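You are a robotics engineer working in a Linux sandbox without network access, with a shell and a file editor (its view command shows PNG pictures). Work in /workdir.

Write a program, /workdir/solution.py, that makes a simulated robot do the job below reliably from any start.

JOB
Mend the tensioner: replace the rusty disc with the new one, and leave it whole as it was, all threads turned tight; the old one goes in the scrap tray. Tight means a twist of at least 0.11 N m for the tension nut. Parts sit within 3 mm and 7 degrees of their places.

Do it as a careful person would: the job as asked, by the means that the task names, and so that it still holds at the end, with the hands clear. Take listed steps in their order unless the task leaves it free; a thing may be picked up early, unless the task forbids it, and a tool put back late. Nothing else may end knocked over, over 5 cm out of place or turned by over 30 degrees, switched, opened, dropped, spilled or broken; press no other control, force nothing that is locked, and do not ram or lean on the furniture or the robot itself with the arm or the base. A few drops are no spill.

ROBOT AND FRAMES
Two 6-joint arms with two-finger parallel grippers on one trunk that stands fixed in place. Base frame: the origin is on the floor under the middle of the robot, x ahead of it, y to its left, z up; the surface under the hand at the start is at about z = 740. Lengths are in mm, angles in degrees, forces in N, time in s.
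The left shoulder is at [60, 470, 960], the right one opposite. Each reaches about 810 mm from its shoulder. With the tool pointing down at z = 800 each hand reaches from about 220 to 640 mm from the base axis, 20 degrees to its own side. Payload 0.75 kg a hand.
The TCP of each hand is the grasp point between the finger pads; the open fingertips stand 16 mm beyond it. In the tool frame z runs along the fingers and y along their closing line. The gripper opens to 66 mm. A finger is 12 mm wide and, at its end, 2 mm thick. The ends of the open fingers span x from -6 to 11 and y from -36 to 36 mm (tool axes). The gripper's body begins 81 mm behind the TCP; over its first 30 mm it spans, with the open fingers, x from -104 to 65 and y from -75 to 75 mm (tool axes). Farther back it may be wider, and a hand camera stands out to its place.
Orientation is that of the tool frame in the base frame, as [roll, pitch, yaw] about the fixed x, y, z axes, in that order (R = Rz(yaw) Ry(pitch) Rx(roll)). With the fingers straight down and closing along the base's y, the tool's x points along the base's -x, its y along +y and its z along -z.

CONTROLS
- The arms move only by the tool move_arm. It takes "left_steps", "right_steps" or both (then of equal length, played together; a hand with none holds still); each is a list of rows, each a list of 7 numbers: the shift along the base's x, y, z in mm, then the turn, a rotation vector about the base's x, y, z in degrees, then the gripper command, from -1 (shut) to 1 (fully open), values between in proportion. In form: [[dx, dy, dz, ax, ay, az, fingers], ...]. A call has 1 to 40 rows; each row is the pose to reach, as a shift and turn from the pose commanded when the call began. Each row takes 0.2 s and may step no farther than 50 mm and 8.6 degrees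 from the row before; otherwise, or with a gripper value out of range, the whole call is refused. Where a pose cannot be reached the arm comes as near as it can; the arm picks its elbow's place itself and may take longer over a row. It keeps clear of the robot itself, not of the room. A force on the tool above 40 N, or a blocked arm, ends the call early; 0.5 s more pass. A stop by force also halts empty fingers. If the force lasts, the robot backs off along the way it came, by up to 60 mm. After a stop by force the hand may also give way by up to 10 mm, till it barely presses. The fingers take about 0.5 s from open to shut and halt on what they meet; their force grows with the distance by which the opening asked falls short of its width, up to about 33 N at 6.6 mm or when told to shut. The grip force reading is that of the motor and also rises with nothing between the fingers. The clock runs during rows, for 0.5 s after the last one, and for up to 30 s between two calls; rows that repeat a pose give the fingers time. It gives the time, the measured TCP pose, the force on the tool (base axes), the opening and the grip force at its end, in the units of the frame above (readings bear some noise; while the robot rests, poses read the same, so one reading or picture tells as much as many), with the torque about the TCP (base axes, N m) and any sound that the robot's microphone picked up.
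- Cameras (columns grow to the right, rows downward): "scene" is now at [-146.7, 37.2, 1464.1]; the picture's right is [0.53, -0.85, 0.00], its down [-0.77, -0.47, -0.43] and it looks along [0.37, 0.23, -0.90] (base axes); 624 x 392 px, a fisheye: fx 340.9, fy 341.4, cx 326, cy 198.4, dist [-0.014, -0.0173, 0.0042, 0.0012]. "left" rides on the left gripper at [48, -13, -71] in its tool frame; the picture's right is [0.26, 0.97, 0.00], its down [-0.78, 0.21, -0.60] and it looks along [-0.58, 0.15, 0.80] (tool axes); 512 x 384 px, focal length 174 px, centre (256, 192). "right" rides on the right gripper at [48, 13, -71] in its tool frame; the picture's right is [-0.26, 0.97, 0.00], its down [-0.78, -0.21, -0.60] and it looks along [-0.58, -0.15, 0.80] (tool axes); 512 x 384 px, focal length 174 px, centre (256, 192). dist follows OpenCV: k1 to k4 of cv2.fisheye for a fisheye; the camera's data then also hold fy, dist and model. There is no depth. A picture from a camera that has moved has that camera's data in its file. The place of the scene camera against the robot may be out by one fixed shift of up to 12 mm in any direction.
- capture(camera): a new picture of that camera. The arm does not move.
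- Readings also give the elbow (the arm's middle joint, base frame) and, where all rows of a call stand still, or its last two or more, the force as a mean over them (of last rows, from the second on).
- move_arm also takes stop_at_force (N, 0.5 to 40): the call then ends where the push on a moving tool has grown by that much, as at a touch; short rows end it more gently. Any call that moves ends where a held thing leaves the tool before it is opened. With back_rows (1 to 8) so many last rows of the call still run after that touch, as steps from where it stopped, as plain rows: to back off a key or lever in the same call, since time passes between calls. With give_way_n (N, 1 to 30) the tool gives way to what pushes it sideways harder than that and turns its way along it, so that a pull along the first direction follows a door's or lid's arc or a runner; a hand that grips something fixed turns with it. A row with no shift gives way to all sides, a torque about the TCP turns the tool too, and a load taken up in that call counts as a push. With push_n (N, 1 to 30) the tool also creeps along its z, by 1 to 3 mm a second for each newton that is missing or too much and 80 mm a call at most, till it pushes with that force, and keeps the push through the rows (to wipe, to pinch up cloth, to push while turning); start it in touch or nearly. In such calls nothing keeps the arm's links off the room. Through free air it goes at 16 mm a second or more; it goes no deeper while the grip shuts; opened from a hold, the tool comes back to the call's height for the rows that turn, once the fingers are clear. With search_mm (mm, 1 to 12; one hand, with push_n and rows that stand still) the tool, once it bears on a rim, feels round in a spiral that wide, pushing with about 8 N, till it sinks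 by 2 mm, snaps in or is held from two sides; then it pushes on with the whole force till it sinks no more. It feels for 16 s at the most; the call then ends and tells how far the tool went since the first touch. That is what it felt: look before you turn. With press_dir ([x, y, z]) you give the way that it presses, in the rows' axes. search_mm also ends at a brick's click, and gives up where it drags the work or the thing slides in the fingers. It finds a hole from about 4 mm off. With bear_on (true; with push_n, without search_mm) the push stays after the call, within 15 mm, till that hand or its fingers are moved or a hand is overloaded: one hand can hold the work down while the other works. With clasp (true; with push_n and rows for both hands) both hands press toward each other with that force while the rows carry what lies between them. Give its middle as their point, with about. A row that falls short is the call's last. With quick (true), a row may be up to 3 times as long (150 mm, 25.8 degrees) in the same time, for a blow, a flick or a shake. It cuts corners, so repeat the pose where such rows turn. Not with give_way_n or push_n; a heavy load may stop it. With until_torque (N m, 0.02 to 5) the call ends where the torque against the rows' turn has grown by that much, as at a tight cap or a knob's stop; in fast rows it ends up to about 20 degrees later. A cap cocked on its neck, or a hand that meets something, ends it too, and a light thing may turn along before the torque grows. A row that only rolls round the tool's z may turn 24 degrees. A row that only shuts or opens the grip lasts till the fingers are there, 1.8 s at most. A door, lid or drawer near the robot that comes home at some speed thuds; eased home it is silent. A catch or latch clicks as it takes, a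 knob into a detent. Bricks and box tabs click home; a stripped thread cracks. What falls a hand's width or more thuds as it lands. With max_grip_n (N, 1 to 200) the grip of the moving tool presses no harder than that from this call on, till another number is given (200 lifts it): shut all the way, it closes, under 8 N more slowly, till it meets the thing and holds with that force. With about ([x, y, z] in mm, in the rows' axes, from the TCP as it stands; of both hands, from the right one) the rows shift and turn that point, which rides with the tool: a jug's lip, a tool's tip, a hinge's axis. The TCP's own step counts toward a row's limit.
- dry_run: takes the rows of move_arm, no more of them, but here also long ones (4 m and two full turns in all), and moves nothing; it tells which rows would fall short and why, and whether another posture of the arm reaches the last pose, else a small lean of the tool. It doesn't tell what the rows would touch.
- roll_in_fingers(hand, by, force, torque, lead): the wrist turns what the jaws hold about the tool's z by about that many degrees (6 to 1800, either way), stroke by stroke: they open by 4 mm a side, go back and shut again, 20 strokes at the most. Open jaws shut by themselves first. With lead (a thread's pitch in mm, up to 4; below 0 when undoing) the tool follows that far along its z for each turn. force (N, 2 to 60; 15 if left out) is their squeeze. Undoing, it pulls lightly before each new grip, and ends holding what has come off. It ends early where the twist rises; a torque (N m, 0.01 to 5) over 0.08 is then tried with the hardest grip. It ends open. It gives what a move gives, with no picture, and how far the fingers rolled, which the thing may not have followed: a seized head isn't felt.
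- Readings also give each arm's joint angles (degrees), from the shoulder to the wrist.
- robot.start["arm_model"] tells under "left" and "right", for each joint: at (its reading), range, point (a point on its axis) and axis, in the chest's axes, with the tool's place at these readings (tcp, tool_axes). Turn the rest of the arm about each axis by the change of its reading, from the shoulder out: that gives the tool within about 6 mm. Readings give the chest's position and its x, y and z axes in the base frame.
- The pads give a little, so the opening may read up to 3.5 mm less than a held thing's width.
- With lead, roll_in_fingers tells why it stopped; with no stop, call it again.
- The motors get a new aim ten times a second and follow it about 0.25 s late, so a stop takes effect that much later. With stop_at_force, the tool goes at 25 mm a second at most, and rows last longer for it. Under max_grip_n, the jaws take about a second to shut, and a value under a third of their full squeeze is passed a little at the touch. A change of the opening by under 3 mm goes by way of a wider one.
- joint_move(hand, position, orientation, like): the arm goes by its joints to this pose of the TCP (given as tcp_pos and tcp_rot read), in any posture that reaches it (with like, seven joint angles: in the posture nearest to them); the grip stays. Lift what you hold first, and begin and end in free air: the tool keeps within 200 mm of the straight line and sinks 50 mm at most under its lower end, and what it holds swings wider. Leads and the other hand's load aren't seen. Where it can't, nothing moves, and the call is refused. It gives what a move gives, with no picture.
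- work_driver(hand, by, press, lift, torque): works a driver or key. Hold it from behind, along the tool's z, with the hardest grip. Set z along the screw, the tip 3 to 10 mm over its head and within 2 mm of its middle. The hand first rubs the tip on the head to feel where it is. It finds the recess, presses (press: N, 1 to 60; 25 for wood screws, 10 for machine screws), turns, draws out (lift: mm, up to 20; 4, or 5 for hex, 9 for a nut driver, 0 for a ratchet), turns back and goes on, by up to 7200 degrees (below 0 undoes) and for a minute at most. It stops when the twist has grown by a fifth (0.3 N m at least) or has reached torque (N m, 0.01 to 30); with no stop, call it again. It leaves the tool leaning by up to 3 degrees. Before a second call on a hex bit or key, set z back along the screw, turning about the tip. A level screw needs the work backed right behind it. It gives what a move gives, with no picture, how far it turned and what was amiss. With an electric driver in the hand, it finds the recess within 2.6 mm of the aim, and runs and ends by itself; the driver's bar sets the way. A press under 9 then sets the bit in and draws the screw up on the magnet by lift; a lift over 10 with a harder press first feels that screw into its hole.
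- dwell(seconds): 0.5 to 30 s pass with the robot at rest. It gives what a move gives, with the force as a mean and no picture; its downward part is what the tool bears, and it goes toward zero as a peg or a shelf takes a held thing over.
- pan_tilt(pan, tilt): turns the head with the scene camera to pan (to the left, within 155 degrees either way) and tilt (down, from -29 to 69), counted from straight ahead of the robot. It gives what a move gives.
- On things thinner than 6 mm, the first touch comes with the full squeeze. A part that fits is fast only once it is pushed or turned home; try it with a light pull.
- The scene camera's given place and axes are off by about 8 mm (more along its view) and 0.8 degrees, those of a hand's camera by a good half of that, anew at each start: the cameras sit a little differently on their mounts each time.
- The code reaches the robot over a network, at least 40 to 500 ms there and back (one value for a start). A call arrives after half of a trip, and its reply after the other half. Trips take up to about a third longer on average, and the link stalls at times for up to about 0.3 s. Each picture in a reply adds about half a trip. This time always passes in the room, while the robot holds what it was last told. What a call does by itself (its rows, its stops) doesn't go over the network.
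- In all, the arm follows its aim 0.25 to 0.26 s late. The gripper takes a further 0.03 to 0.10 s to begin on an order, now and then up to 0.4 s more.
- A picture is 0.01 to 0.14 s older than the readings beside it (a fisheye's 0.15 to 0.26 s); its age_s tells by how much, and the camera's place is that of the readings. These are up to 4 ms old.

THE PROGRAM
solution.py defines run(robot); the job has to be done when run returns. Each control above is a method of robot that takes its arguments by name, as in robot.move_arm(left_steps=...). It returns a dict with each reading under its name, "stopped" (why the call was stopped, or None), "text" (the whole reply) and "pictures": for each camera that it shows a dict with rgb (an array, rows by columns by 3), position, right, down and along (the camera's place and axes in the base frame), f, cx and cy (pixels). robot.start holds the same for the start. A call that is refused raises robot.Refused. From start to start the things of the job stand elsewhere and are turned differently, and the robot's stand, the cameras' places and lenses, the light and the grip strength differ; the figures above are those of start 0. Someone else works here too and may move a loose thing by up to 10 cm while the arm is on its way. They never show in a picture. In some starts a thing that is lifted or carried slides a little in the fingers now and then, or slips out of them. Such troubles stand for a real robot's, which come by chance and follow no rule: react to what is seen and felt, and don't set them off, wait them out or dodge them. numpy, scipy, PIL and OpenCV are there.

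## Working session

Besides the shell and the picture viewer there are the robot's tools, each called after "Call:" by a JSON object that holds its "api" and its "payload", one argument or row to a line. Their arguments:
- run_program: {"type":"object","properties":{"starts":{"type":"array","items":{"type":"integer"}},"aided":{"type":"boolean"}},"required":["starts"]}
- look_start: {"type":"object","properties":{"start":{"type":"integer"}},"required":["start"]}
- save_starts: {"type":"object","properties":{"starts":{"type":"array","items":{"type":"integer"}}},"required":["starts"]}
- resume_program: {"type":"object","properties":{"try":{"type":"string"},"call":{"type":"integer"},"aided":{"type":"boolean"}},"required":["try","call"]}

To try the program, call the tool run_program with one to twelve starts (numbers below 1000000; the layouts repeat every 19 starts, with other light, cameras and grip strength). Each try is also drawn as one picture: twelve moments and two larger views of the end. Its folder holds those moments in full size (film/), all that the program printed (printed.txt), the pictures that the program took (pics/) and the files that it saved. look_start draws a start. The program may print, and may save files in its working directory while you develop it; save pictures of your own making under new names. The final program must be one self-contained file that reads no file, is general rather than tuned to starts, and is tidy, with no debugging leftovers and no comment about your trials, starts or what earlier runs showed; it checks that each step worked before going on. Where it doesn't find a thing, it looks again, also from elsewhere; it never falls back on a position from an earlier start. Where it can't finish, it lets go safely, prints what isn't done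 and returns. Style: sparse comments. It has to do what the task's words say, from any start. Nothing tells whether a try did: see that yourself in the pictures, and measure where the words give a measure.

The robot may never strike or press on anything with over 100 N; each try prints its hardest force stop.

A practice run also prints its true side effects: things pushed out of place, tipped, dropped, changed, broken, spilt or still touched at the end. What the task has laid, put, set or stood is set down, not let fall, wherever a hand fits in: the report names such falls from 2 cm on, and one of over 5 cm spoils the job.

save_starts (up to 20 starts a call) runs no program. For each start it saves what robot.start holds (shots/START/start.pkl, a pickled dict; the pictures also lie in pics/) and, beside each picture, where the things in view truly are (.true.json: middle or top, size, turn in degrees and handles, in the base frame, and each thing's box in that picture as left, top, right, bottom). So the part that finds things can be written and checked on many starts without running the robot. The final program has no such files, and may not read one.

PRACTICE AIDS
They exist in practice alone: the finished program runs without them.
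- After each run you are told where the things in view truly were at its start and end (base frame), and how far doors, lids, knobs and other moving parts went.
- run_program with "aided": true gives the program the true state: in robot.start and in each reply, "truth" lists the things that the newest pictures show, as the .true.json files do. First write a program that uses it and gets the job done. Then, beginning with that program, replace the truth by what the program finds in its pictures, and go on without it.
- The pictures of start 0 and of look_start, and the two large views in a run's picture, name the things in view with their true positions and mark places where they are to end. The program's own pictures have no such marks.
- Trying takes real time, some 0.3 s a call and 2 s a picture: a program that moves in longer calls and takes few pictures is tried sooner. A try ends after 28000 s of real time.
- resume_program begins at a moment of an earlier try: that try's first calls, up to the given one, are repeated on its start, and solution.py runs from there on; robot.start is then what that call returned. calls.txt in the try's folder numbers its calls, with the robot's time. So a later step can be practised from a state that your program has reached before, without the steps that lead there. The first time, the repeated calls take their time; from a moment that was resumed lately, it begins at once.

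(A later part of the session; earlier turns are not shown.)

View /workdir/pics/m1.png

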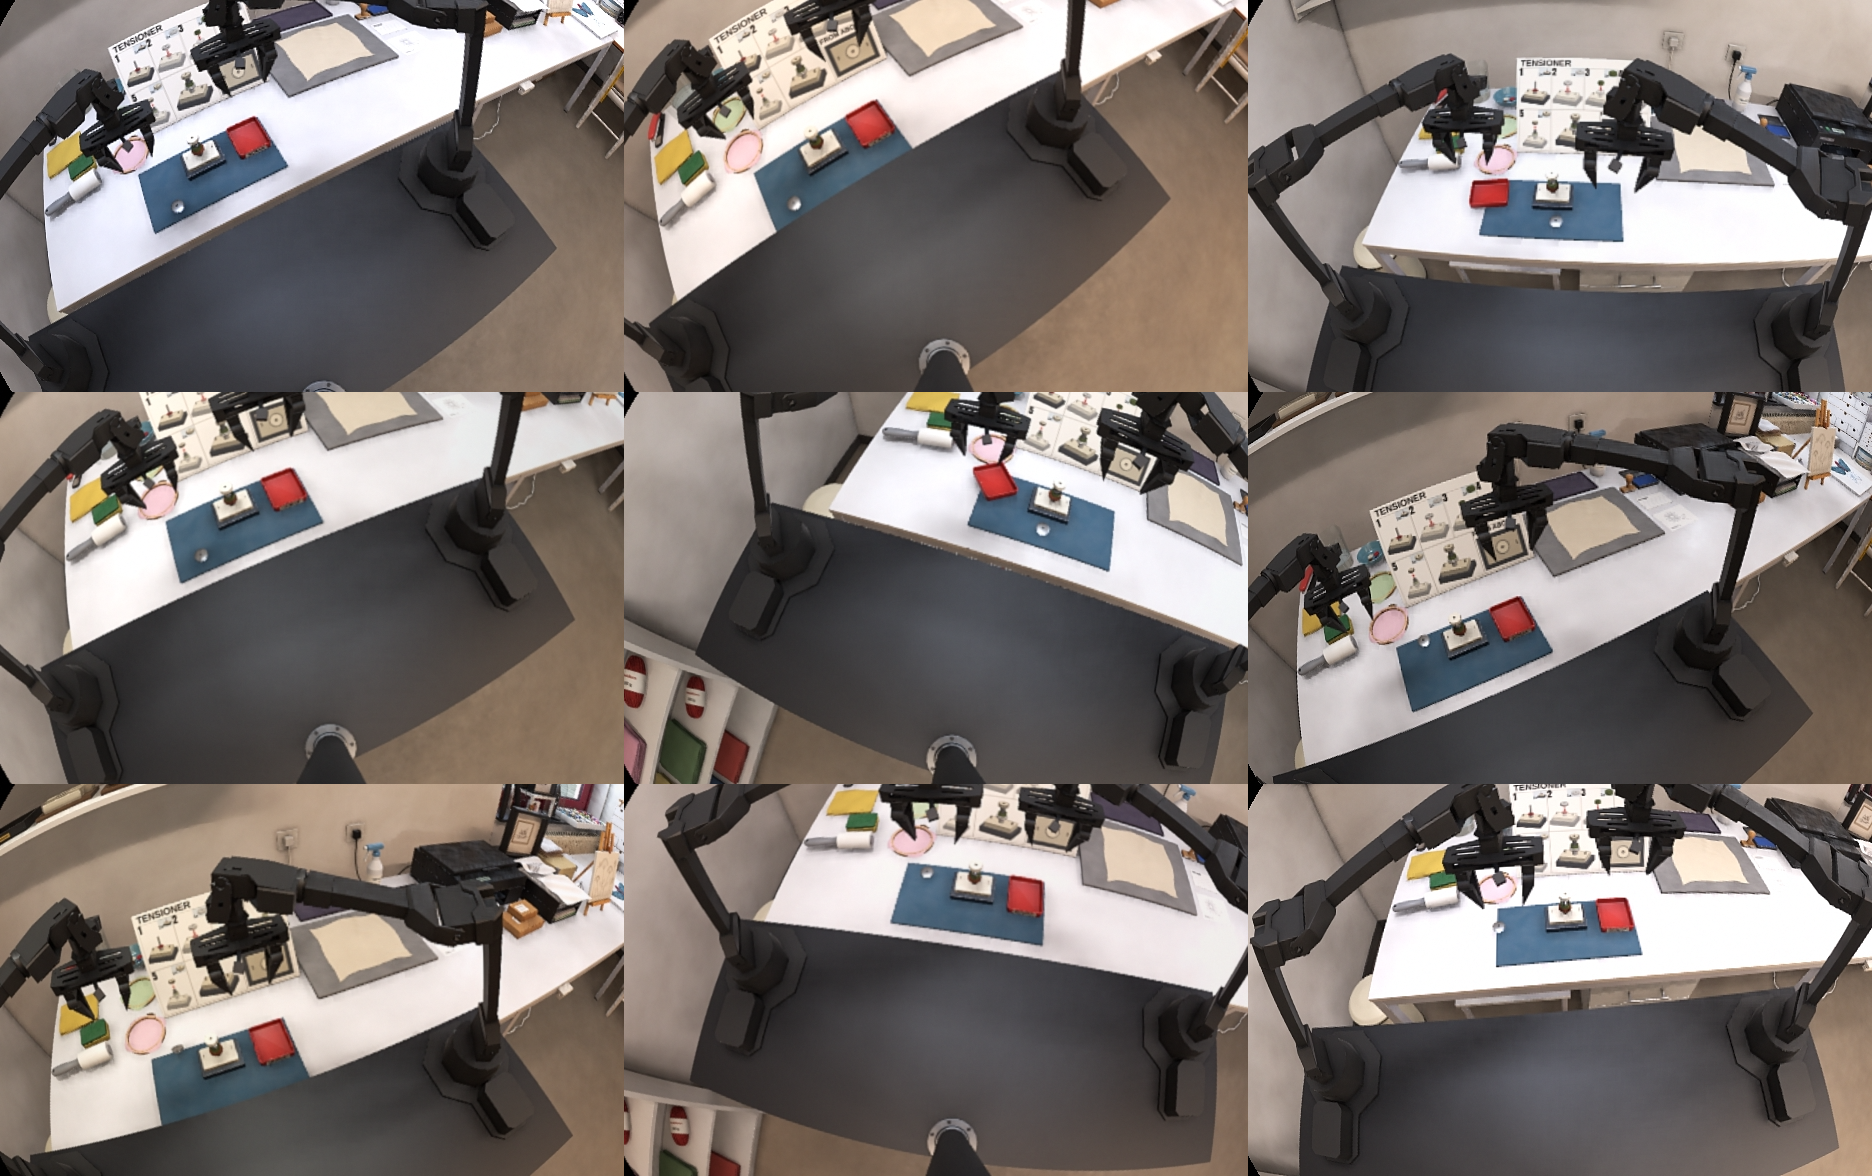

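View /workdir/pics/h0.png

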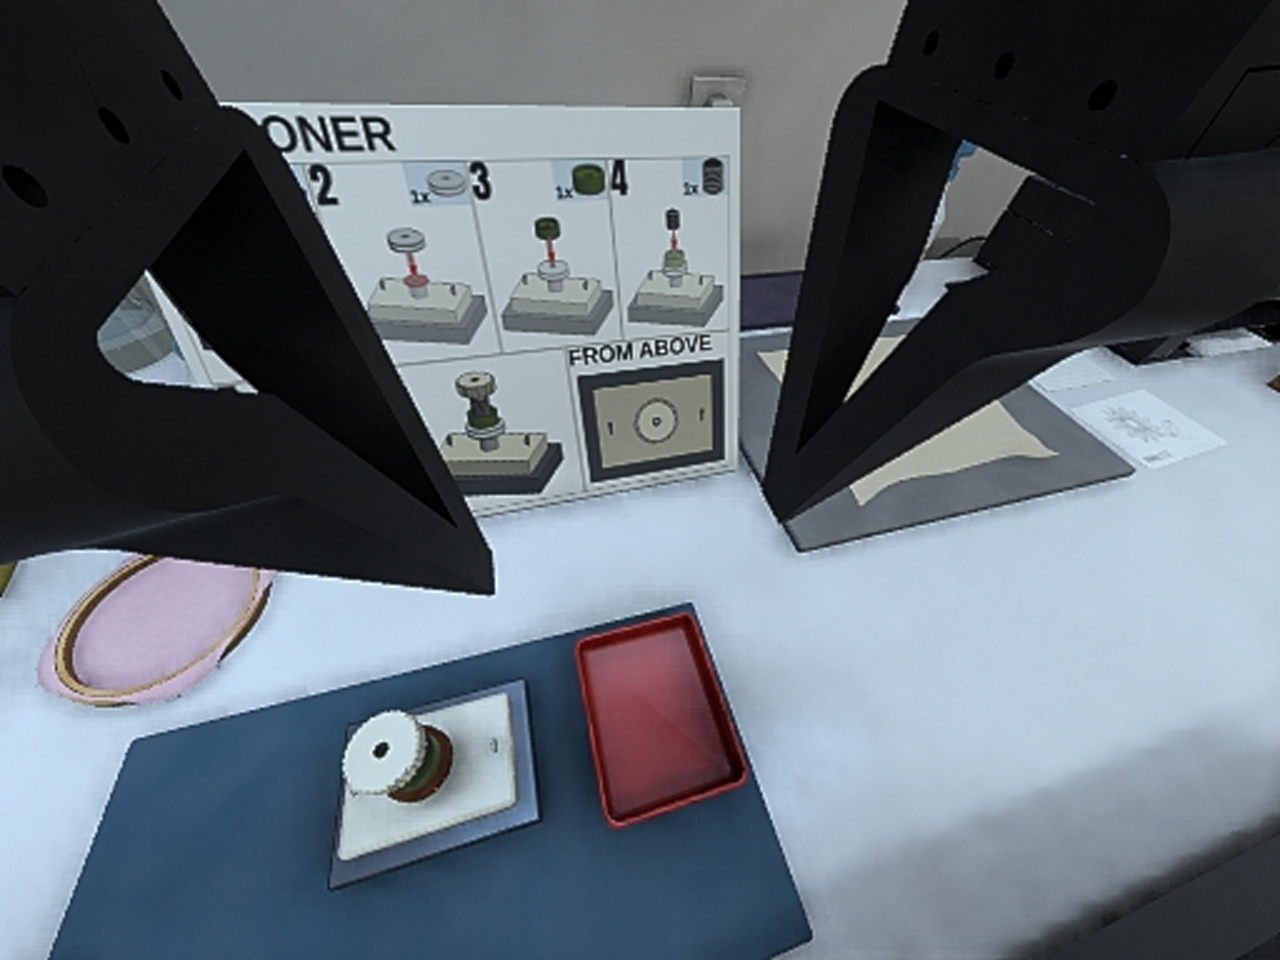

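```bash
cd /workdir; mkdir -p dev; cat > dev/base0.py <<'E'
import numpy as np, cv2, pickle, time
from scipy.spatial.transform import Rotation as Rot
def rpy(v): return Rot.from_euler('xyz', v, degrees=True).as_matrix()
def rv(v): return Rot.from_rotvec(v, degrees=True).as_matrix()
def vr(R): return Rot.from_matrix(R).as_rotvec(degrees=True)
DOWN=np.diag([-1.,1,-1])
class Arm:
    def __init__(s, robot, side, st):
        s.r=robot; s.side=side; s.st=st; s.g=1.0
    @property
    def p(s): return np.array(s.st['o'][s.side+'_tcp_pos'])
    @property
    def R(s): return rpy(s.st['o'][s.side+'_tcp_rot'])
    def rd(s,k): return s.st['o'][s.side+'_'+k]
    def rows(s, rows, **k):
        o=s.r.move_arm(**{s.side+'_steps':[[float(x) for x in r] for r in rows]}, **k); s.st['o']=o; return o
    def rel(s, d, w=(0,0,0), g=None, step=40, hold=0, **k):
        if g is not None: s.g=g
        d=np.array(d,float); w=np.array(w,float)
        n=int(max(1,np.ceil(np.linalg.norm(d)/step),np.ceil(np.linalg.norm(w)/8)))
        rows=[[*(d*i/n),*(w*i/n),s.g] for i in range(1,n+1)]
        return s.rows(rows+[rows[-1]]*hold, **k)
    def go(s,p,R,it=2,**k):
        for i in range(it):
            o=s.rel(np.array(p)-s.p, vr(R@s.R.T),**k)
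            print('  go',s.side,np.round(s.p-p,1),np.round(vr(s.R@R.T),1),o['stopped'],s.rd('force'),o['time'])
        return o
E
cat dev/base0.py - > solution.py <<'E'
def run(robot):
    st={'o':robot.start}
    print(robot.start.get('truth'))
    print([a for a in dir(robot) if not a.startswith('_')])
    L=Arm(robot,'left',st); R=Arm(robot,'right',st)
    T={t['name']:t for t in robot.start['truth']}
    c=np.array(T['tension nut']['centre'])
    o=R.go([330,-330,1050],DOWN,it=1)
    print(o['text'], o.keys(), list(o['pictures']))
    o=robot.pan_tilt(pan=0,tilt=55); print(o['text'], list(o['pictures']))
    L.go([c[0]+120,c[1]-20,980],rv([0,-15,0])@rv([0,0,-15])@DOWN)
    o=robot.capture(camera='left'); print(o['text'],o.keys())
    L.go([c[0]+120,c[1]-130,980],rv([0,-15,0])@rv([0,0,-15])@DOWN)
    robot.capture(camera='left')
    for h in (80,40,15):
        L.go(c+[0,0,h+15],DOWN,it=3)
        robot.capture(camera='left')
    robot.capture(camera='scene')
    L.go(c+[-30,0,50],DOWN,it=1)
    L.go(c+[-10,0,10],rv([0,-30,0])@DOWN,it=3)
    robot.capture(camera='left')
    L.go(c+[-30,0,80],DOWN,it=1)
    d=np.array(T['disc']['centre'])
    L.go(d+[0,0,150],DOWN,it=1)
    L.go(d+[0,0,35],DOWN,it=3)
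    robot.capture(camera='left')
    L.go(d+[0,0,150],DOWN,it=1)
E
```

```text
(no output)
```

Call:
{"api": "run_program", "payload": {
  "starts": [4],
  "aided": true
}}

```text
start 4: the program ran to its end; ended at 26 s after 33 calls; force stops 0; side effects: none; picture: runs/003_start4/film.png
truly, at the start (base frame, mm): disc middle [424.0, 198.0, 753.0], turned -46.0 degrees; tension nut middle [440.0, 40.0, 843.0], turned -90.0 degrees; scrap top [440.0, -95.0, 752.0], turned -90.0 degrees; tensioner block middle [440.0, 40.0, 795.0], turned -90.0 degrees; scrap tray middle [440.0, -95.0, 759.0], turned -90.0 degrees; service board middle [410.0, 40.0, 744.0], turned -90.0 degrees; embroidery hoop middle [604.0, 239.0, 744.0], turned -20.0 degrees
truly, at the end (base frame, mm): disc middle [424.0, 198.0, 753.0], turned -46.0 degrees; spring cup middle [440.0, 40.0, 814.0], turned -90.0 degrees; tension spring middle [440.0, 40.0, 826.0], turned -90.0 degrees; tension nut middle [440.0, 40.0, 843.0], turned -90.0 degrees; rusty disc middle [440.0, 40.0, 803.0], turned -90.0 degrees; scrap top [440.0, -95.0, 752.0], turned -90.0 degrees; tensioner block middle [440.0, 40.0, 795.0], turned -90.0 degrees; service board middle [410.0, 40.0, 744.0], turned -90.0 degrees; embroidery hoop middle [604.0, 239.0, 744.0], turned -20.0 degrees; lint roller middle [560.0, 460.0, 766.0], turned -85.0 degrees; scrap tray middle [440.0, -95.0, 759.0], turned -90.0 degrees; sponge middle [650.0, 410.0, 756.0]; embroidery hoop middle [773.0, 252.0, 744.0], turned 40.0 degrees; tensioner leaflet middle [730.0, -35.0, 873.0], turned -90.0 degrees
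osition', 'chest axes', 'head pan, tilt', 'truth', 'pictures']) []
time: 2.9
left_tcp_pos: [317.1, 158.1, 1065.2]
left_tcp_rot: [179.6, -0.4, 180.0]
left_force: [1.2, -2.3, 2.2]
left_moment: [0.26, 0.19, 0.02]
left_finger_gap: 66.0
left_gripper_force: 0.1
left_joint angles: [50.5, 9.2, 0.0, 77.3, 0.1, 94.1, 50.4]
left_elbow: [124.3, 388.7, 1245.6]
right_tcp_pos: [331.4, -330.9, 1048.8]
right_tcp_rot: [179.7, -1.0, 180.0]
right_force: [9.7, 6.3, 5.6]
right_moment: [-0.25, 0.32, -0.03]
right_finger_gap: 66.2
right_gripper_force: 0.0
right_joint angles: [26.6, -9.7, 0.0, 102.9, 0.8, 87.6, 26.5]
right_elbow: [66.2, -465.1, 1267.2]
chest position: [0.0, 0.2, 960.0]
chest axes: [[1.0, 0.0, 0.0], [0.0, 1.0, 0.0], [0.0, 0.0, 1.0]]
head pan, tilt: [0.0, 55.0] []
  go left [-87.2  49.   31. ] [-1.   5.2  4.9] None [-8.9, 9.1, -2.3] 4.8
  go left [-86.2  48.4  26.8] [-0.7  5.5  5. ] None [-2.9, 2.3, 1.3] 5.6
taken dict_keys(['stopped', 'text', 'taken', 'truth', 'pictures'])
  go left [-86.2 158.8  18.4] [0.2 6.2 4.9] None [0.2, -0.5, -1.3] 6.6
  go left [-84.4 157.3   9.9] [0.5 6.3 4.8] None [1.3, -1.8, -5.6] 7.3
  go left [ 0.2  4.4 -5.4] [1.3 0.  0.4] None [0.9, -1.0, -5.8] 8.4
  go left [ 1.  -1.7 19.8] [-1.6 -1.3  0.4] None [-15.7, 18.8, -5.0] 9.2
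  go left [-1.  -1.3  0.8] [-0.5  0.1  0. ] None [8.1, -9.9, 4.8] 10.0
  go left [ -3.    2.1 -19.6] [ 1.5  1.5 -0.4] None [22.5, -27.1, -0.3] 11.1
  go left [ 0.2 -0.2 -1.1] [ 0.3  0.1 -0.1] None [-1.6, 1.6, -7.4] 11.9
  go left [ 1.4 -1.   0.8] [ 0.  -0.3  0.3] None [16.5, -20.0, -0.7] 12.7
  go left [-1.3  1.4  1.1] [ 0.  -0.2  0.2] None [22.1, -26.0, -0.3] 13.6
  go left [-1.4  1.2  1.4] [-0.1 -0.2 -0.2] None [-2.0, 1.0, -5.6] 14.4
  go left [ 0.1 -1.6  7.8] [-1.  -0.4 -0.2] None [-11.0, 12.0, -5.8] 15.2
  go left [ 3.1 -0.5 -7.7] [0.6 0.5 0.2] None [18.9, -22.9, 0.7] 16.2
  go left [-1.8  2.5  0.3] [ 0.5  0.4 -0.8] None [11.3, -17.9, -5.0] 17.6
  go left [-0.1  1.4  2.5] [ 0.2 -0.5 -0.2] None [-2.2, 5.0, -3.7] 18.3
  go left [-0.2  0.8  3.1] [-0.1 -0.5  0. ] None [-1.9, 3.6, -3.2] 19.1
  go left [ 1.4 -5.1 13.3] [-1.3 -1.1  1.3] None [-16.2, 19.1, -4.5] 20.6
  go left [ -0.4  -1.8 -10.3] [ 0.7  1.9 -0.1] None [14.9, -11.0, -1.9] 22.2
  go left [ 0.8  0.6 17.3] [-1.1 -1.5 -0.3] None [1.6, -1.8, 5.8] 23.4
  go left [-2.9  3.7 -3.7] [ 0.   0.2 -0.2] None [-12.3, 7.3, 4.9] 24.2
  go left [ 1.4  0.3 -0.5] [-0.1 -0.2  0.4] None [-11.5, 8.9, 3.0] 24.9
  go left [ -1.3   1.3 -17.7] [1.4 1.6 0.2] None [0.6, 0.1, -7.6] 26.2
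```

```bash
cd /workdir/runs/003_start4; ls . pics film; head -c 5000 printed.txt; cat calls.txt | head -50
```

```text
.:
calls.txt
film
film.png
pics
printed.txt
solution.py

film:
00_0s.png
01_6s.png
02_6s.png
03_11s.png
04_11s.png
05_15s.png
06_15s.png
07_21s.png
08_21s.png
09_26s.png
10_26s.png
11_26s.png

pics:
000_left.json
000_left.png
000_right.json
000_right.png
000_scene.json
000_scene.png
006_left.json
006_left.png
009_left.json
009_left.png
013_left.json
013_left.png
018_left.json
018_left.png
022_left.json
022_left.png
023_scene.json
023_scene.png
028_left.json
028_left.png
035_left.json
035_left.png
[{'name': 'disc', 'centre': [424.0, 198.0, 753.0], 'size': [34.0, 34.0, 10.0], 'yaw': -46.0, 'tilt': 0, 'foot_top_z': [748.0, 758.0]}, {'name': 'tension nut', 'centre': [440.0, 40.0, 843.0], 'size': [32.0, 32.0, 16.0], 'yaw': -90.0, 'tilt': 0, 'foot_top_z': [835.0, 851.0]}, {'name': 'scrap', 'top': [440.0, -95.0, 752.0], 'size': [84.0, 104.0], 'yaw': -90.0}, {'name': 'tensioner block', 'centre': [440.0, 40.0, 795.0], 'size': [110.0, 80.0, 93.0], 'yaw': -90.0, 'tilt': 0, 'foot_top_z': [748.0, 841.0]}, {'name': 'scrap tray', 'centre': [440.0, -95.0, 759.0], 'size': [90.0, 110.0, 22.0], 'yaw': -90.0, 'tilt': 0, 'foot_top_z': [748.0, 770.0]}, {'name': 'service board', 'centre': [410.0, 40.0, 744.0], 'size': [380.0, 200.0, 8.0], 'yaw': -90.0, 'tilt': 0, 'foot_top_z': [740.0, 748.0]}, {'name': 'embroidery hoop', 'centre': [604.0, 239.0, 744.0], 'size': [140.0, 132.0, 8.0], 'yaw': -20.0, 'tilt': 0, 'foot_top_z': [740.0, 748.0]}]
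['Refused', 'start']
  go right [ 1.2  0.6 -0.7] [0.3 1.  0.1] None [11.7, 6.3, 5.8] 1.8
time: 1.8
left_tcp_pos: [317.1, 158.1, 1065.2]
left_tcp_rot: [179.6, -0.4, 180.0]
left_force: [1.8, -1.8, 2.2]
left_moment: [0.26, 0.19, -0.01]
left_finger_gap: 66.0
left_gripper_force: 0.0
left_joint angles: [50.5, 9.2, 0.0, 77.3, 0.1, 94.1, 50.4]
left_elbow: [124.3, 388.7, 1245.6]
right_tcp_pos: [331.2, -329.4, 1049.3]
right_tcp_rot: [179.7, -1.0, -179.9]
right_force: [11.7, 6.3, 5.8]
right_moment: [-0.27, 0.33, -0.02]
right_finger_gap: 66.2
right_gripper_force: 0.0
right_joint angles: [26.9, -9.6, 0.0, 102.8, 0.7, 87.6, 26.7]
right_elbow: [66.3, -465.5, 1264.3]
right joints allow a turn about the tool's z of: [140.0, -200.0]
chest position: [0.0, 0.2, 960.0]
chest axes: [[1.0, 0.0, 0.0], [0.0, 1.0, 0.0], [0.0, 0.0, 1.0]]
head pan, tilt: [-6.6, 47.2] dict_keys(['stopped', 'text', 'time', 'left_tcp_pos', 'left_tcp_rot', 'left_force', 'left_moment', 'left_finger_gap', 'left_gripper_force', 'left_joint angles', 'left_elbow', 'right_tcp_pos', 'right_tcp_rot', 'right_force', 'right_moment', 'right_finger_gap', 'right_gripper_force', 'right_joint angles', 'right_elbow', "right joints allow a turn about the tool's z of", 'chest position', 'chest axes', 'head pan, tilt', 'truth', 'pictures']) []
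time: 2.9
left_tcp_pos: [317.1, 158.1, 1065.2]
left_tcp_rot: [179.6, -0.4, 180.0]
left_force: [1.2, -2.3, 2.2]
left_moment: [0.26, 0.19, 0.02]
left_finger_gap: 66.0
left_gripper_force: 0.1
left_joint angles: [50.5, 9.2, 0.0, 77.3, 0.1, 94.1, 50.4]
left_elbow: [124.3, 388.7, 1245.6]
right_tcp_pos: [331.4, -330.9, 1048.8]
right_tcp_rot: [179.7, -1.0, 180.0]
right_force: [9.7, 6.3, 5.6]
right_moment: [-0.25, 0.32, -0.03]
right_finger_gap: 66.2
right_gripper_force: 0.0
right_joint angles: [26.6, -9.7, 0.0, 102.9, 0.8, 87.6, 26.5]
right_elbow: [66.2, -465.1, 1267.2]
chest position: [0.0, 0.2, 960.0]
chest axes: [[1.0, 0.0, 0.0], [0.0, 1.0, 0.0], [0.0, 0.0, 1.0]]
head pan, tilt: [0.0, 55.0] []
  go left [-87.2  49.   31. ] [-1.   5.2  4.9] None [-8.9, 9.1, -2.3] 4.8
  go left [-86.2  48.4  26.8] [-0.7  5.5  5. ] None [-2.9, 2.3, 1.3] 5.6
taken dict_keys(['stopped', 'text', 'taken', 'truth', 'pictures'])
  go left [-86.2 158.8  18.4] [0.2 6.2 4.9] None [0.2, -0.5, -1.3] 6.6
  go left [-84.4 157.3   9.9] [0.5 6.3 4.8] None [1.3, -1.8, -5.6] 7.3
  go left [ 0.2  4.4 -5.4] [1.3 0.  0.4] None [0.9, -1.0, -5.8] 8.4
  go left [ 1.  -1.7 19.8] [-1.6 -1.3  0.4] None [-15.7, 18.8, -5.0] 9.2
  go left [-1.  -1.3  0.8] [-0.5  0.1  0. ] None [8.1, -9.9, 4.8] 10.0
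  go left [ -3.    2.1 -19.6] [ 1.5  1.5 -0.4] None [22.5, -27.1, -0.3] 11.1
  go left [ 0.2 -0.2 -1.1] [ 0.3  0.1 -0.1] None [-1.6, 1.6, -7.4] 11.9
  go left [ 1.4 -1.   0.8] [ 0.  -0.3  0.3] None [16.5, -20.0, -0.7] 12.7
  go left [-1.3  1.4  1.1] [ 0.  -0.2  0.2] None [22.1, -26.0, -0.3] 13.6
  go left [-1.4  1.2  1.4] [-0.1 -0.2 -0.2] None [-2.0, 1.0, -5.6] 14.4
  go left [ 0.1 -1.6  7.8] [-1.  -0.4 -0.2] None [-11.0, 12.0, -5.8] 15.2
  go left [ 3.1 -0.5 -7.7] [0.6 0.5 0.2] None [18.9, -22.9, 0.7] 16.2
  go left [-1.8  2.5  0.3] [ 0.5  0.4 -0.8] None [11.3, -17.9, -5.0] 17.6
  go left [-0.1  1.4  2.5] [ 0.2 -0.5 -0.2] None [-2.2, 5.0, -3.7] 18.3
  go left [-0.2  0.8  3.1] [-0.1 -0.5  0. ] None [-1.9, 3.6, -3.2] 19.1
  go left [ 1.4 -5.1 13.3] [-1.3 -1.1  1.3] None [-16.2, 19.1, -4.5] 20.6
  go left [ -0.4  -1.8 -10.3] [ 0.7  1.9 -0.1] None [14.9, -11.0, -1.9] 22.2
  go left [ 0.8  0.6 17.3] [-1.1 -1.5 -0.3] None [1.6, -1.8, 5.8] 23.4
  go left [-2.9  3.7 -3.7] [ 0.   0.2 -0.2] None [-12.3, 7.3, 4.9] 24.2
  go left [ 1.4  0.3 -0.5] [-0.1 -0.2  0.4] None [-11.5, 8.9, 3.0] 24.9
  go left [ -1.3   1.3 -17.7] [1.4 1.6 0.2] None [0.6, 0.1, -7.6] 26.2
1 1.8 s move_arm
2 2.9 s pan_tilt
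3 4.8 s move_arm
4 5.6 s move_arm
5 5.6 s capture
6 6.6 s move_arm
7 7.3 s move_arm
8 7.4 s capture
9 8.4 s move_arm
10 9.2 s move_arm
11 10.0 s move_arm
12 10.1 s capture
13 11.1 s move_arm
14 11.9 s move_arm
15 12.7 s move_arm
16 12.8 s capture
17 13.6 s move_arm
18 14.4 s move_arm
19 15.2 s move_arm
20 15.2 s capture
21 15.3 s capture
22 16.2 s move_arm
23 17.6 s move_arm
24 18.3 s move_arm
25 19.1 s move_arm
26 19.2 s capture
27 20.6 s move_arm
28 22.2 s move_arm
29 23.4 s move_arm
30 24.2 s move_arm
31 24.9 s move_arm
32 25.0 s capture
33 26.2 s move_arm
```

View /workdir/runs/003_start4/film.png

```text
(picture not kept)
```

```bash
cd /workdir; cat > dev/mont.py <<'E'
import sys,cv2,numpy as np
# usage: mont.py out cols scale [crop x0,y0,x1,y1|-] files...
out,cols,sc,crop=sys.argv[1],int(sys.argv[2]),float(sys.argv[3]),sys.argv[4]
ims=[]
for f in sys.argv[5:]:
    im=cv2.imread(f)
    if crop!='-':
        x0,y0,x1,y1=map(int,crop.split(',')); im=im[y0:y1,x0:x1]
    im=cv2.resize(im,None,fx=sc,fy=sc,interpolation=cv2.INTER_CUBIC if sc>1 else cv2.INTER_AREA)
    p=f.split('/'); lab=(p[-3][:14]+' ' if len(p)>2 else '')+p[-1][:-4]
    cv2.putText(im,lab,(3,14),0,0.45,(0,0,0),3);cv2.putText(im,lab,(3,14),0,0.45,(0,255,255),1)
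    ims.append(im)
h=max(i.shape[0] for i in ims);w=max(i.shape[1] for i in ims)
rows=-(-len(ims)//cols)
G=np.zeros((rows*h,cols*w,3),np.uint8)
for k,i in enumerate(ims): G[k//cols*h:k//cols*h+i.shape[0],k%cols*w:k%cols*w+i.shape[1]]=i
cv2.imwrite(out,G)
E
P=runs/003_start4/pics; python3 dev/mont.py pics/a.png 2 1.6 - $P/009_left.png $P/018_left.png $P/022_left.png $P/028_left.png $P/035_left.png $P/013_left.png
```

```text
(no output)
```

View /workdir/pics/a.png

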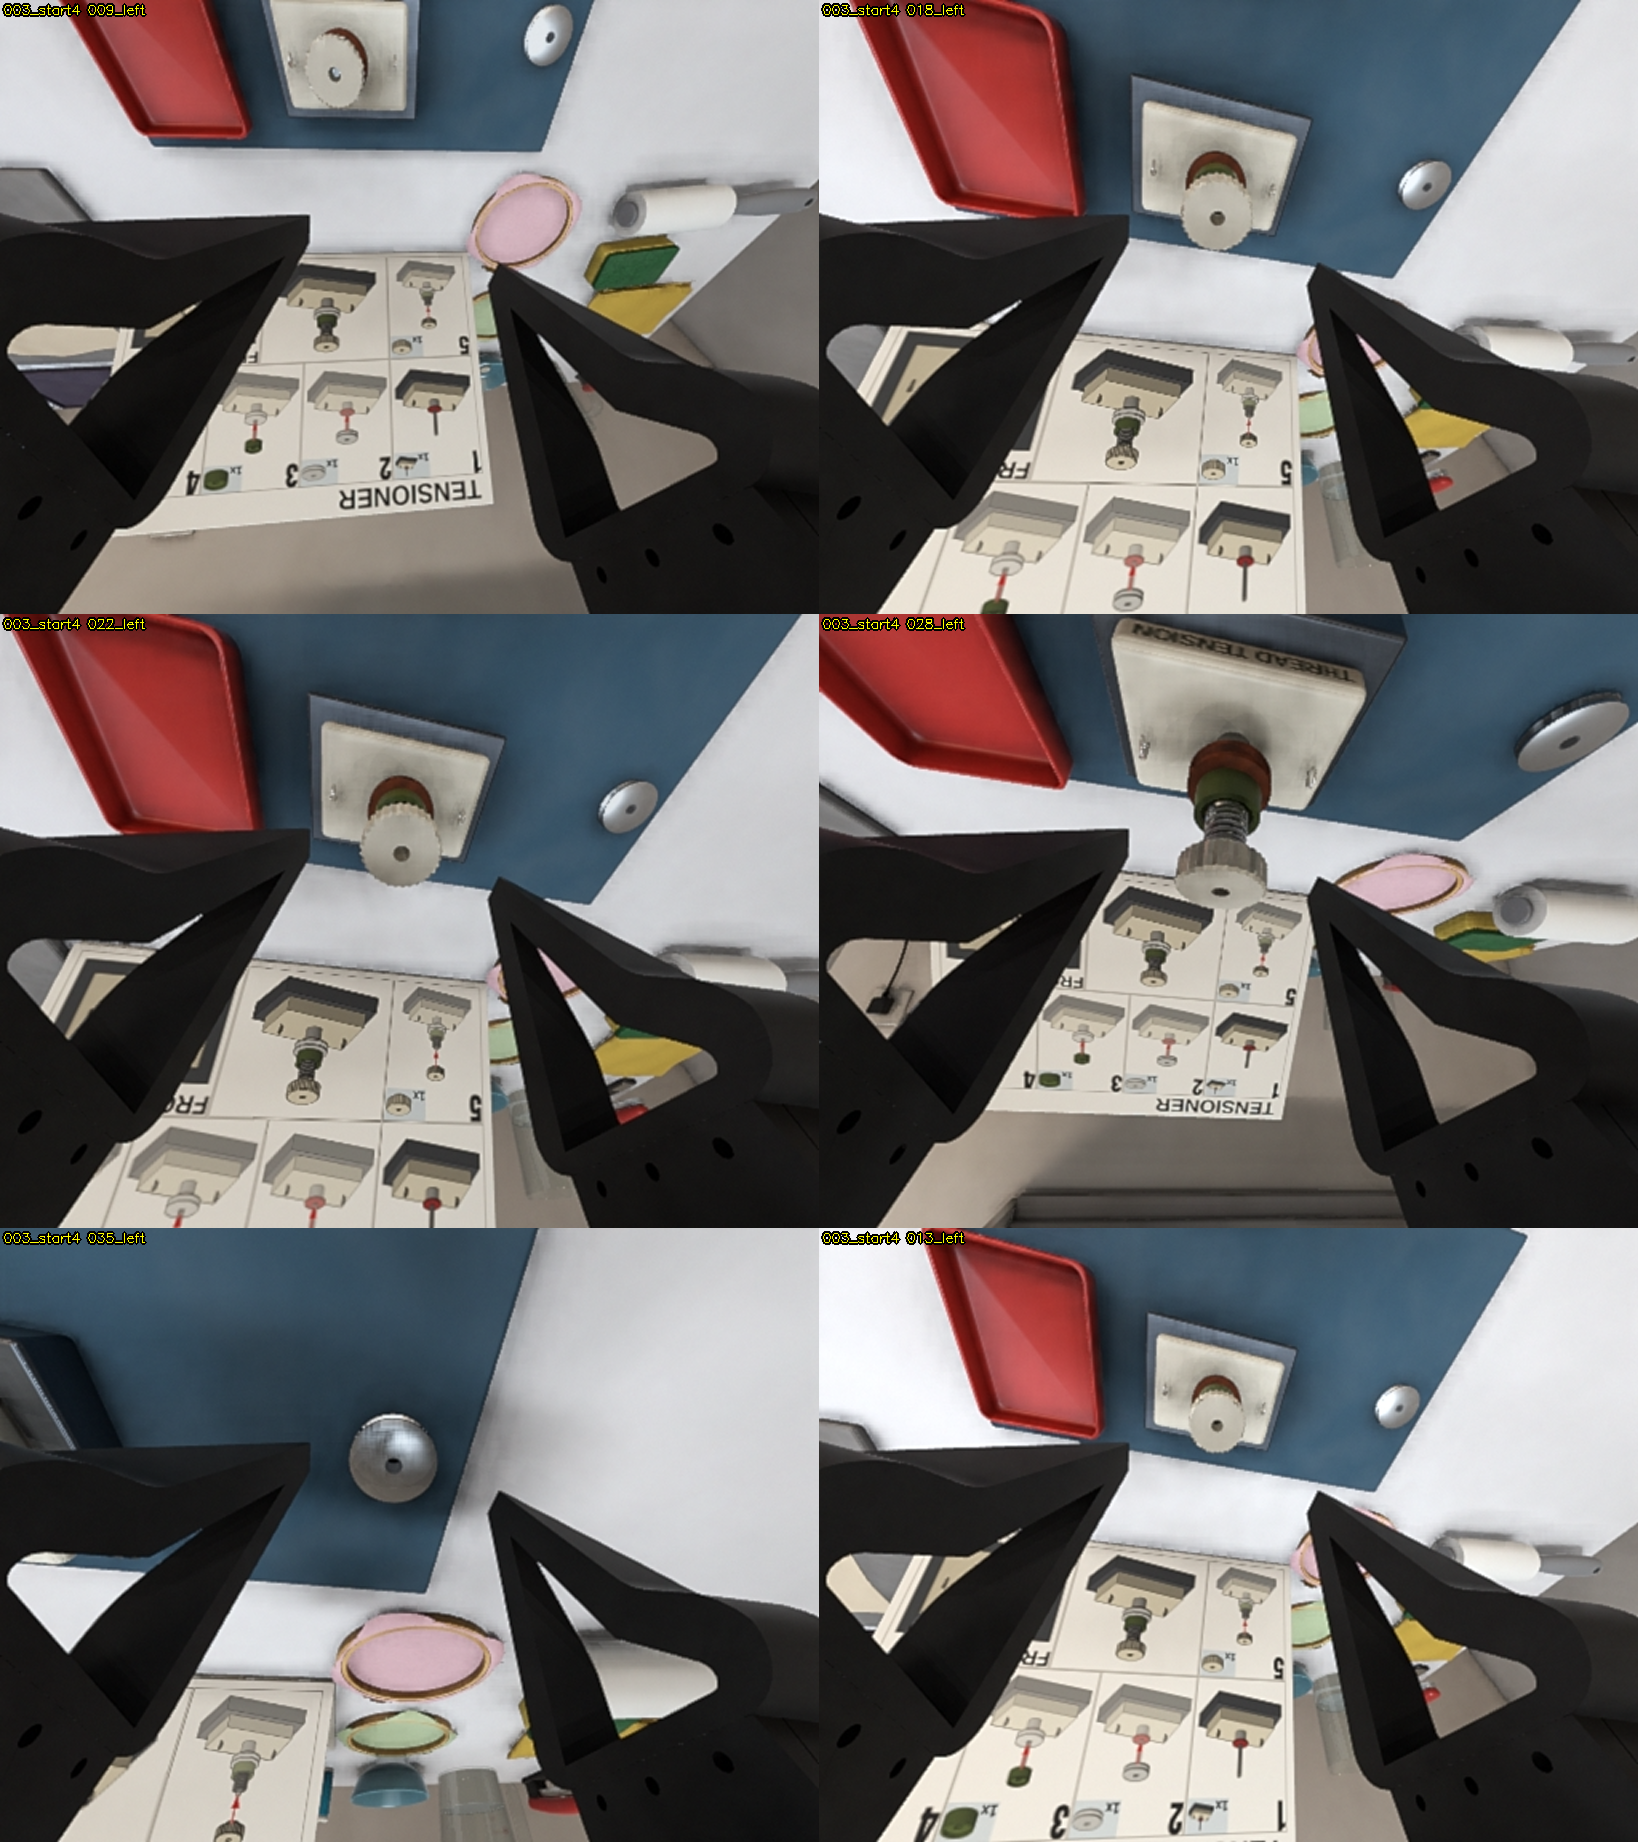

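```bash
cd /workdir; cat > dev/kin.py <<'E'
import numpy as np, cv2, pickle, time
from scipy.spatial.transform import Rotation as Rot
def rpy(v): return Rot.from_euler('xyz', v, degrees=True).as_matrix()
def rv(v): return cv2.Rodrigues(np.radians(np.array(v,float)))[0]
def vr(R): return Rot.from_matrix(R).as_rotvec(degrees=True)
DOWN=np.diag([-1.,1,-1])
IDX=[0,1,3,4,5,6]
class Kin:
    def __init__(s,m,chest=(0,0,960)):
        s.at=np.array(m['at'])[IDX]; s.pt=np.array(m['point'])[IDX]+chest
        a=np.array(m['axis'])[IDX]; s.ax=a/np.linalg.norm(a,axis=1)[:,None]
        s.tcp=np.array(m['tcp'])+chest
        u,_,v=np.linalg.svd(np.array(m['tool_axes']).T); s.R0=u@v
    def fk(s,q,jac=False):
        R=np.eye(3);t=np.zeros(3);A=[];P=[]
        for i in range(6):
            A.append(R@s.ax[i]);P.append(R@s.pt[i]+t)
            r=rv(s.ax[i]*(q[i]-s.at[i]))
            t=t+R@(s.pt[i]-r@s.pt[i]);R=R@r
        p=R@s.tcp+t
        if not jac: return p,R@s.R0
        A=np.array(A);J=np.vstack([np.cross(A,p-np.array(P)).T*np.pi/180,A.T])
        return p,R@s.R0,J
    def ik(s,p,R,q):
        q=np.array(q,float)
        for i in range(60):
            p1,R1,J=s.fk(q,True)
            e=np.r_[p-p1,vr(R@R1.T)]
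            if np.abs(e).max()<1e-3:break
            d=np.linalg.solve(J.T@J+1e-3*np.eye(6),J.T@e)
            q+=d*min(1,10/np.abs(d).max())
        return q
class Log:
    def __init__(s,robot):
        s._r=robot; s.start=robot.start; s.Refused=robot.Refused
        s._f=open('log.pkl','wb'); s._put('start',{},robot.start)
    def _put(s,n,k,o):
        pickle.dump((n,k,o),s._f); s._f.flush()
    def __getattr__(s,n):
        def f(**k):
            o=getattr(s._r,n)(**k); s._put(n,k,o); return o
        return f
def load(d):
    out=[]
    with open(d+'/log.pkl','rb') as f:
        while 1:
            try: out.append(pickle.load(f))
            except Exception: break
    return out
E
cat dev/kin.py - > solution.py <<'E'
def run(robot):
    robot=Log(robot)
    K=Kin(robot.start['arm_model']['left'])
    robot.joint_move(hand='right',position=[330,-400,1050],orientation=[180,0,180])
    for P in ([400,60,900],[330,200,900]):
        o=robot.joint_move(hand='left',position=P,orientation=[180,0,180]); print(o['text'])
        pc,Rc=np.array(P,float),DOWN
        q0=K.ik(pc,Rc,np.array(o['left_joint angles'])[IDX]); print(q0)
        def goq(qs):
            nonlocal pc,Rc
            rows=[]
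            for q in qs:
                p,R=K.fk(q); rows.append([*map(float,p-pc),*map(float,vr(R@Rc.T)),1.0])
            o=robot.move_arm(left_steps=rows); pc,Rc=p,R
            show(o,qs[-1])
        def show(o,qc):
            qm=K.ik(np.array(o['left_tcp_pos']),rpy(o['left_tcp_rot']),np.array(o['left_joint angles'])[IDX])
            J=K.fk(qm,True)[2].copy(); J[:3]*=180/np.pi/1000
            tau=J.T@np.r_[o['left_force'],o['left_moment']]
            print(o['time'],np.round(qc-q0,2),np.round(qm-q0,2),np.round(np.array(o['left_joint angles'])[IDX]-q0,1),np.round(tau,2),o['stopped'])
        np.set_printoptions(suppress=True,linewidth=200)
        show(o,q0)
        show(robot.dwell(seconds=2),q0)
        show(robot.dwell(seconds=5),q0)
        d=np.array([1,1,-1,1,1,1.])
        for a in list(np.arange(0.25,2.1,0.25))+list(np.arange(1.75,-2.1,-0.25))+list(np.arange(-1.75,0.1,0.25)):
            goq([q0+a*d])
        show(robot.dwell(seconds=2),q0)
        show(robot.dwell(seconds=10),q0)
        show(robot.dwell(seconds=20),q0)
E
```

```text
(no output)
```

Call:
{"api": "run_program", "payload": {
  "starts": [4],
  "aided": true
}}

```text
start 4: the program ran to its end; ended at 139 s after 77 calls; force stops 0; side effects: none; picture: runs/004_start4/film.png
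truly, at the start (base frame, mm): disc middle [424.0, 198.0, 753.0], turned -46.0 degrees; tension nut middle [440.0, 40.0, 843.0], turned -90.0 degrees; scrap top [440.0, -95.0, 752.0], turned -90.0 degrees; tensioner block middle [440.0, 40.0, 795.0], turned -90.0 degrees; scrap tray middle [440.0, -95.0, 759.0], turned -90.0 degrees; service board middle [410.0, 40.0, 744.0], turned -90.0 degrees; embroidery hoop middle [604.0, 239.0, 744.0], turned -20.0 degrees
truly, at the end (base frame, mm): disc middle [424.0, 198.0, 753.0], turned -46.0 degrees; tension nut middle [440.0, 40.0, 843.0], turned -90.0 degrees; scrap top [440.0, -95.0, 752.0], turned -90.0 degrees; service board middle [410.0, 40.0, 744.0], turned -90.0 degrees; tensioner block middle [440.0, 40.0, 795.0], turned -90.0 degrees; embroidery hoop middle [604.0, 239.0, 744.0], turned -20.0 degrees; lint roller middle [560.0, 460.0, 766.0], turned -85.0 degrees; scrap tray middle [440.0, -95.0, 759.0], turned -90.0 degrees; sponge middle [650.0, 410.0, 756.0]
0.75] [-0.62  1.36  0.65 -0.75 -0.54 -0.55] [-0.6  1.4  0.7 -0.7 -0.6 -0.6] [-0.28  0.46 -4.34 -0.07 -2.81  0.  ] None
96.0 [-1. -1.  1. -1. -1. -1.] [-0.97  1.01  1.01 -0.76 -0.83 -0.9 ] [-0.9  1.   1.  -0.8 -0.9 -0.8] [ 0.13  0.31 -4.18  0.03 -2.63 -0.01] None
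96.8 [-1.25 -1.25  1.25 -1.25 -1.25 -1.25] [-1.05  0.83  1.14 -1.17 -0.87 -1.17] [-1.1  0.9  1.2 -1.1 -0.9 -1.2] [ 0.53  0.25 -3.8   0.29 -2.59  0.03] None
97.7 [-1.5 -1.5  1.5 -1.5 -1.5 -1.5] [-1.48  0.64  1.31 -1.34 -1.14 -1.61] [-1.5  0.6  1.4 -1.2 -1.2 -1.6] [-0.11  0.03 -4.08 -0.06 -2.45 -0.03] None
98.5 [-1.75 -1.75  1.75 -1.75 -1.75 -1.75] [-1.72  0.31  1.62 -1.49 -1.41 -1.67] [-1.7  0.4  1.6 -1.4 -1.5 -1.7] [ 0.46  0.46 -4.4   0.15 -2.86  0.02] None
99.3 [-2. -2.  2. -2. -2. -2.] [-1.89  0.32  1.62 -1.82 -1.43 -1.68] [-1.9  0.3  1.7 -1.7 -1.5 -1.7] [ 0.44  0.75 -3.12  0.27 -2.34  0.07] None
100.0 [-1.75 -1.75  1.75 -1.75 -1.75 -1.75] [-1.81  0.32  1.68 -1.82 -1.49 -1.59] [-1.8  0.3  1.7 -1.8 -1.5 -1.6] [-0.2   0.17 -3.61 -0.04 -2.22  0.01] None
100.8 [-1.5 -1.5  1.5 -1.5 -1.5 -1.5] [-1.73  0.25  1.71 -1.57 -1.51 -1.54] [-1.8  0.3  1.7 -1.5 -1.5 -1.6] [-0.01  0.32 -4.11 -0.22 -2.7  -0.08] None
101.6 [-1.25 -1.25  1.25 -1.25 -1.25 -1.25] [-1.36  0.27  1.68 -1.41 -1.21 -1.36] [-1.4  0.3  1.7 -1.4 -1.3 -1.3] [-0.27  1.99  2.04 -0.22  0.17 -0.05] None
102.4 [-1. -1.  1. -1. -1. -1.] [-1.07  0.21  1.63 -1.33 -1.03 -1.2 ] [-1.1  0.3  1.6 -1.3 -1.1 -1.1] [-0.29  1.77  2.08 -0.26  0.43 -0.09] None
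103.2 [-0.75 -0.75  0.75 -0.75 -0.75 -0.75] [-0.92  0.19  1.67 -0.75 -1.1  -0.84] [-0.9  0.3  1.6 -0.7 -1.  -0.8] [ 0.01  1.93  3.12 -0.11  1.   -0.09] None
104.0 [-0.5 -0.5  0.5 -0.5 -0.5 -0.5] [-0.7   0.29  1.2  -0.58 -0.72 -0.81] [-0.7  0.3  1.3 -0.6 -0.8 -0.7] [-0.41  1.98  4.05 -0.31  1.5  -0.1 ] None
104.8 [-0.25 -0.25  0.25 -0.25 -0.25 -0.25] [-0.46  0.24  1.12 -0.17 -0.51 -0.38] [-0.5  0.3  1.1 -0.1 -0.5 -0.3] [-0.34  1.56  3.81 -0.27  1.56 -0.04] None
105.5 [0. 0. 0. 0. 0. 0.] [-0.12  0.25  0.47 -0.16  0.13 -0.04] [-0.1  0.3  0.5 -0.1  0.  -0. ] [-0.19  1.01  4.64 -0.24  2.4  -0.07] None
108.1 [0. 0. 0. 0. 0. 0.] [-0.04  0.22  0.44 -0.16  0.04  0.03] [ 0.   0.3  0.4 -0.1  0.  -0. ] [-0.1   0.32  2.92 -0.13  1.61 -0.07] None
118.7 [0. 0. 0. 0. 0. 0.] [-0.    0.42  0.17 -0.08  0.18 -0.07] [ 0.   0.4  0.2 -0.1  0.1 -0. ] [-0.11 -0.27  1.32 -0.14  0.92 -0.05] None
139.2 [0. 0. 0. 0. 0. 0.] [ 0.09  0.6   0.11 -0.08  0.21  0.03] [ 0.1  0.6  0.2 -0.1  0.2  0.1] [-0.15 -0.49  0.29 -0.14  0.37 -0.06] None
```

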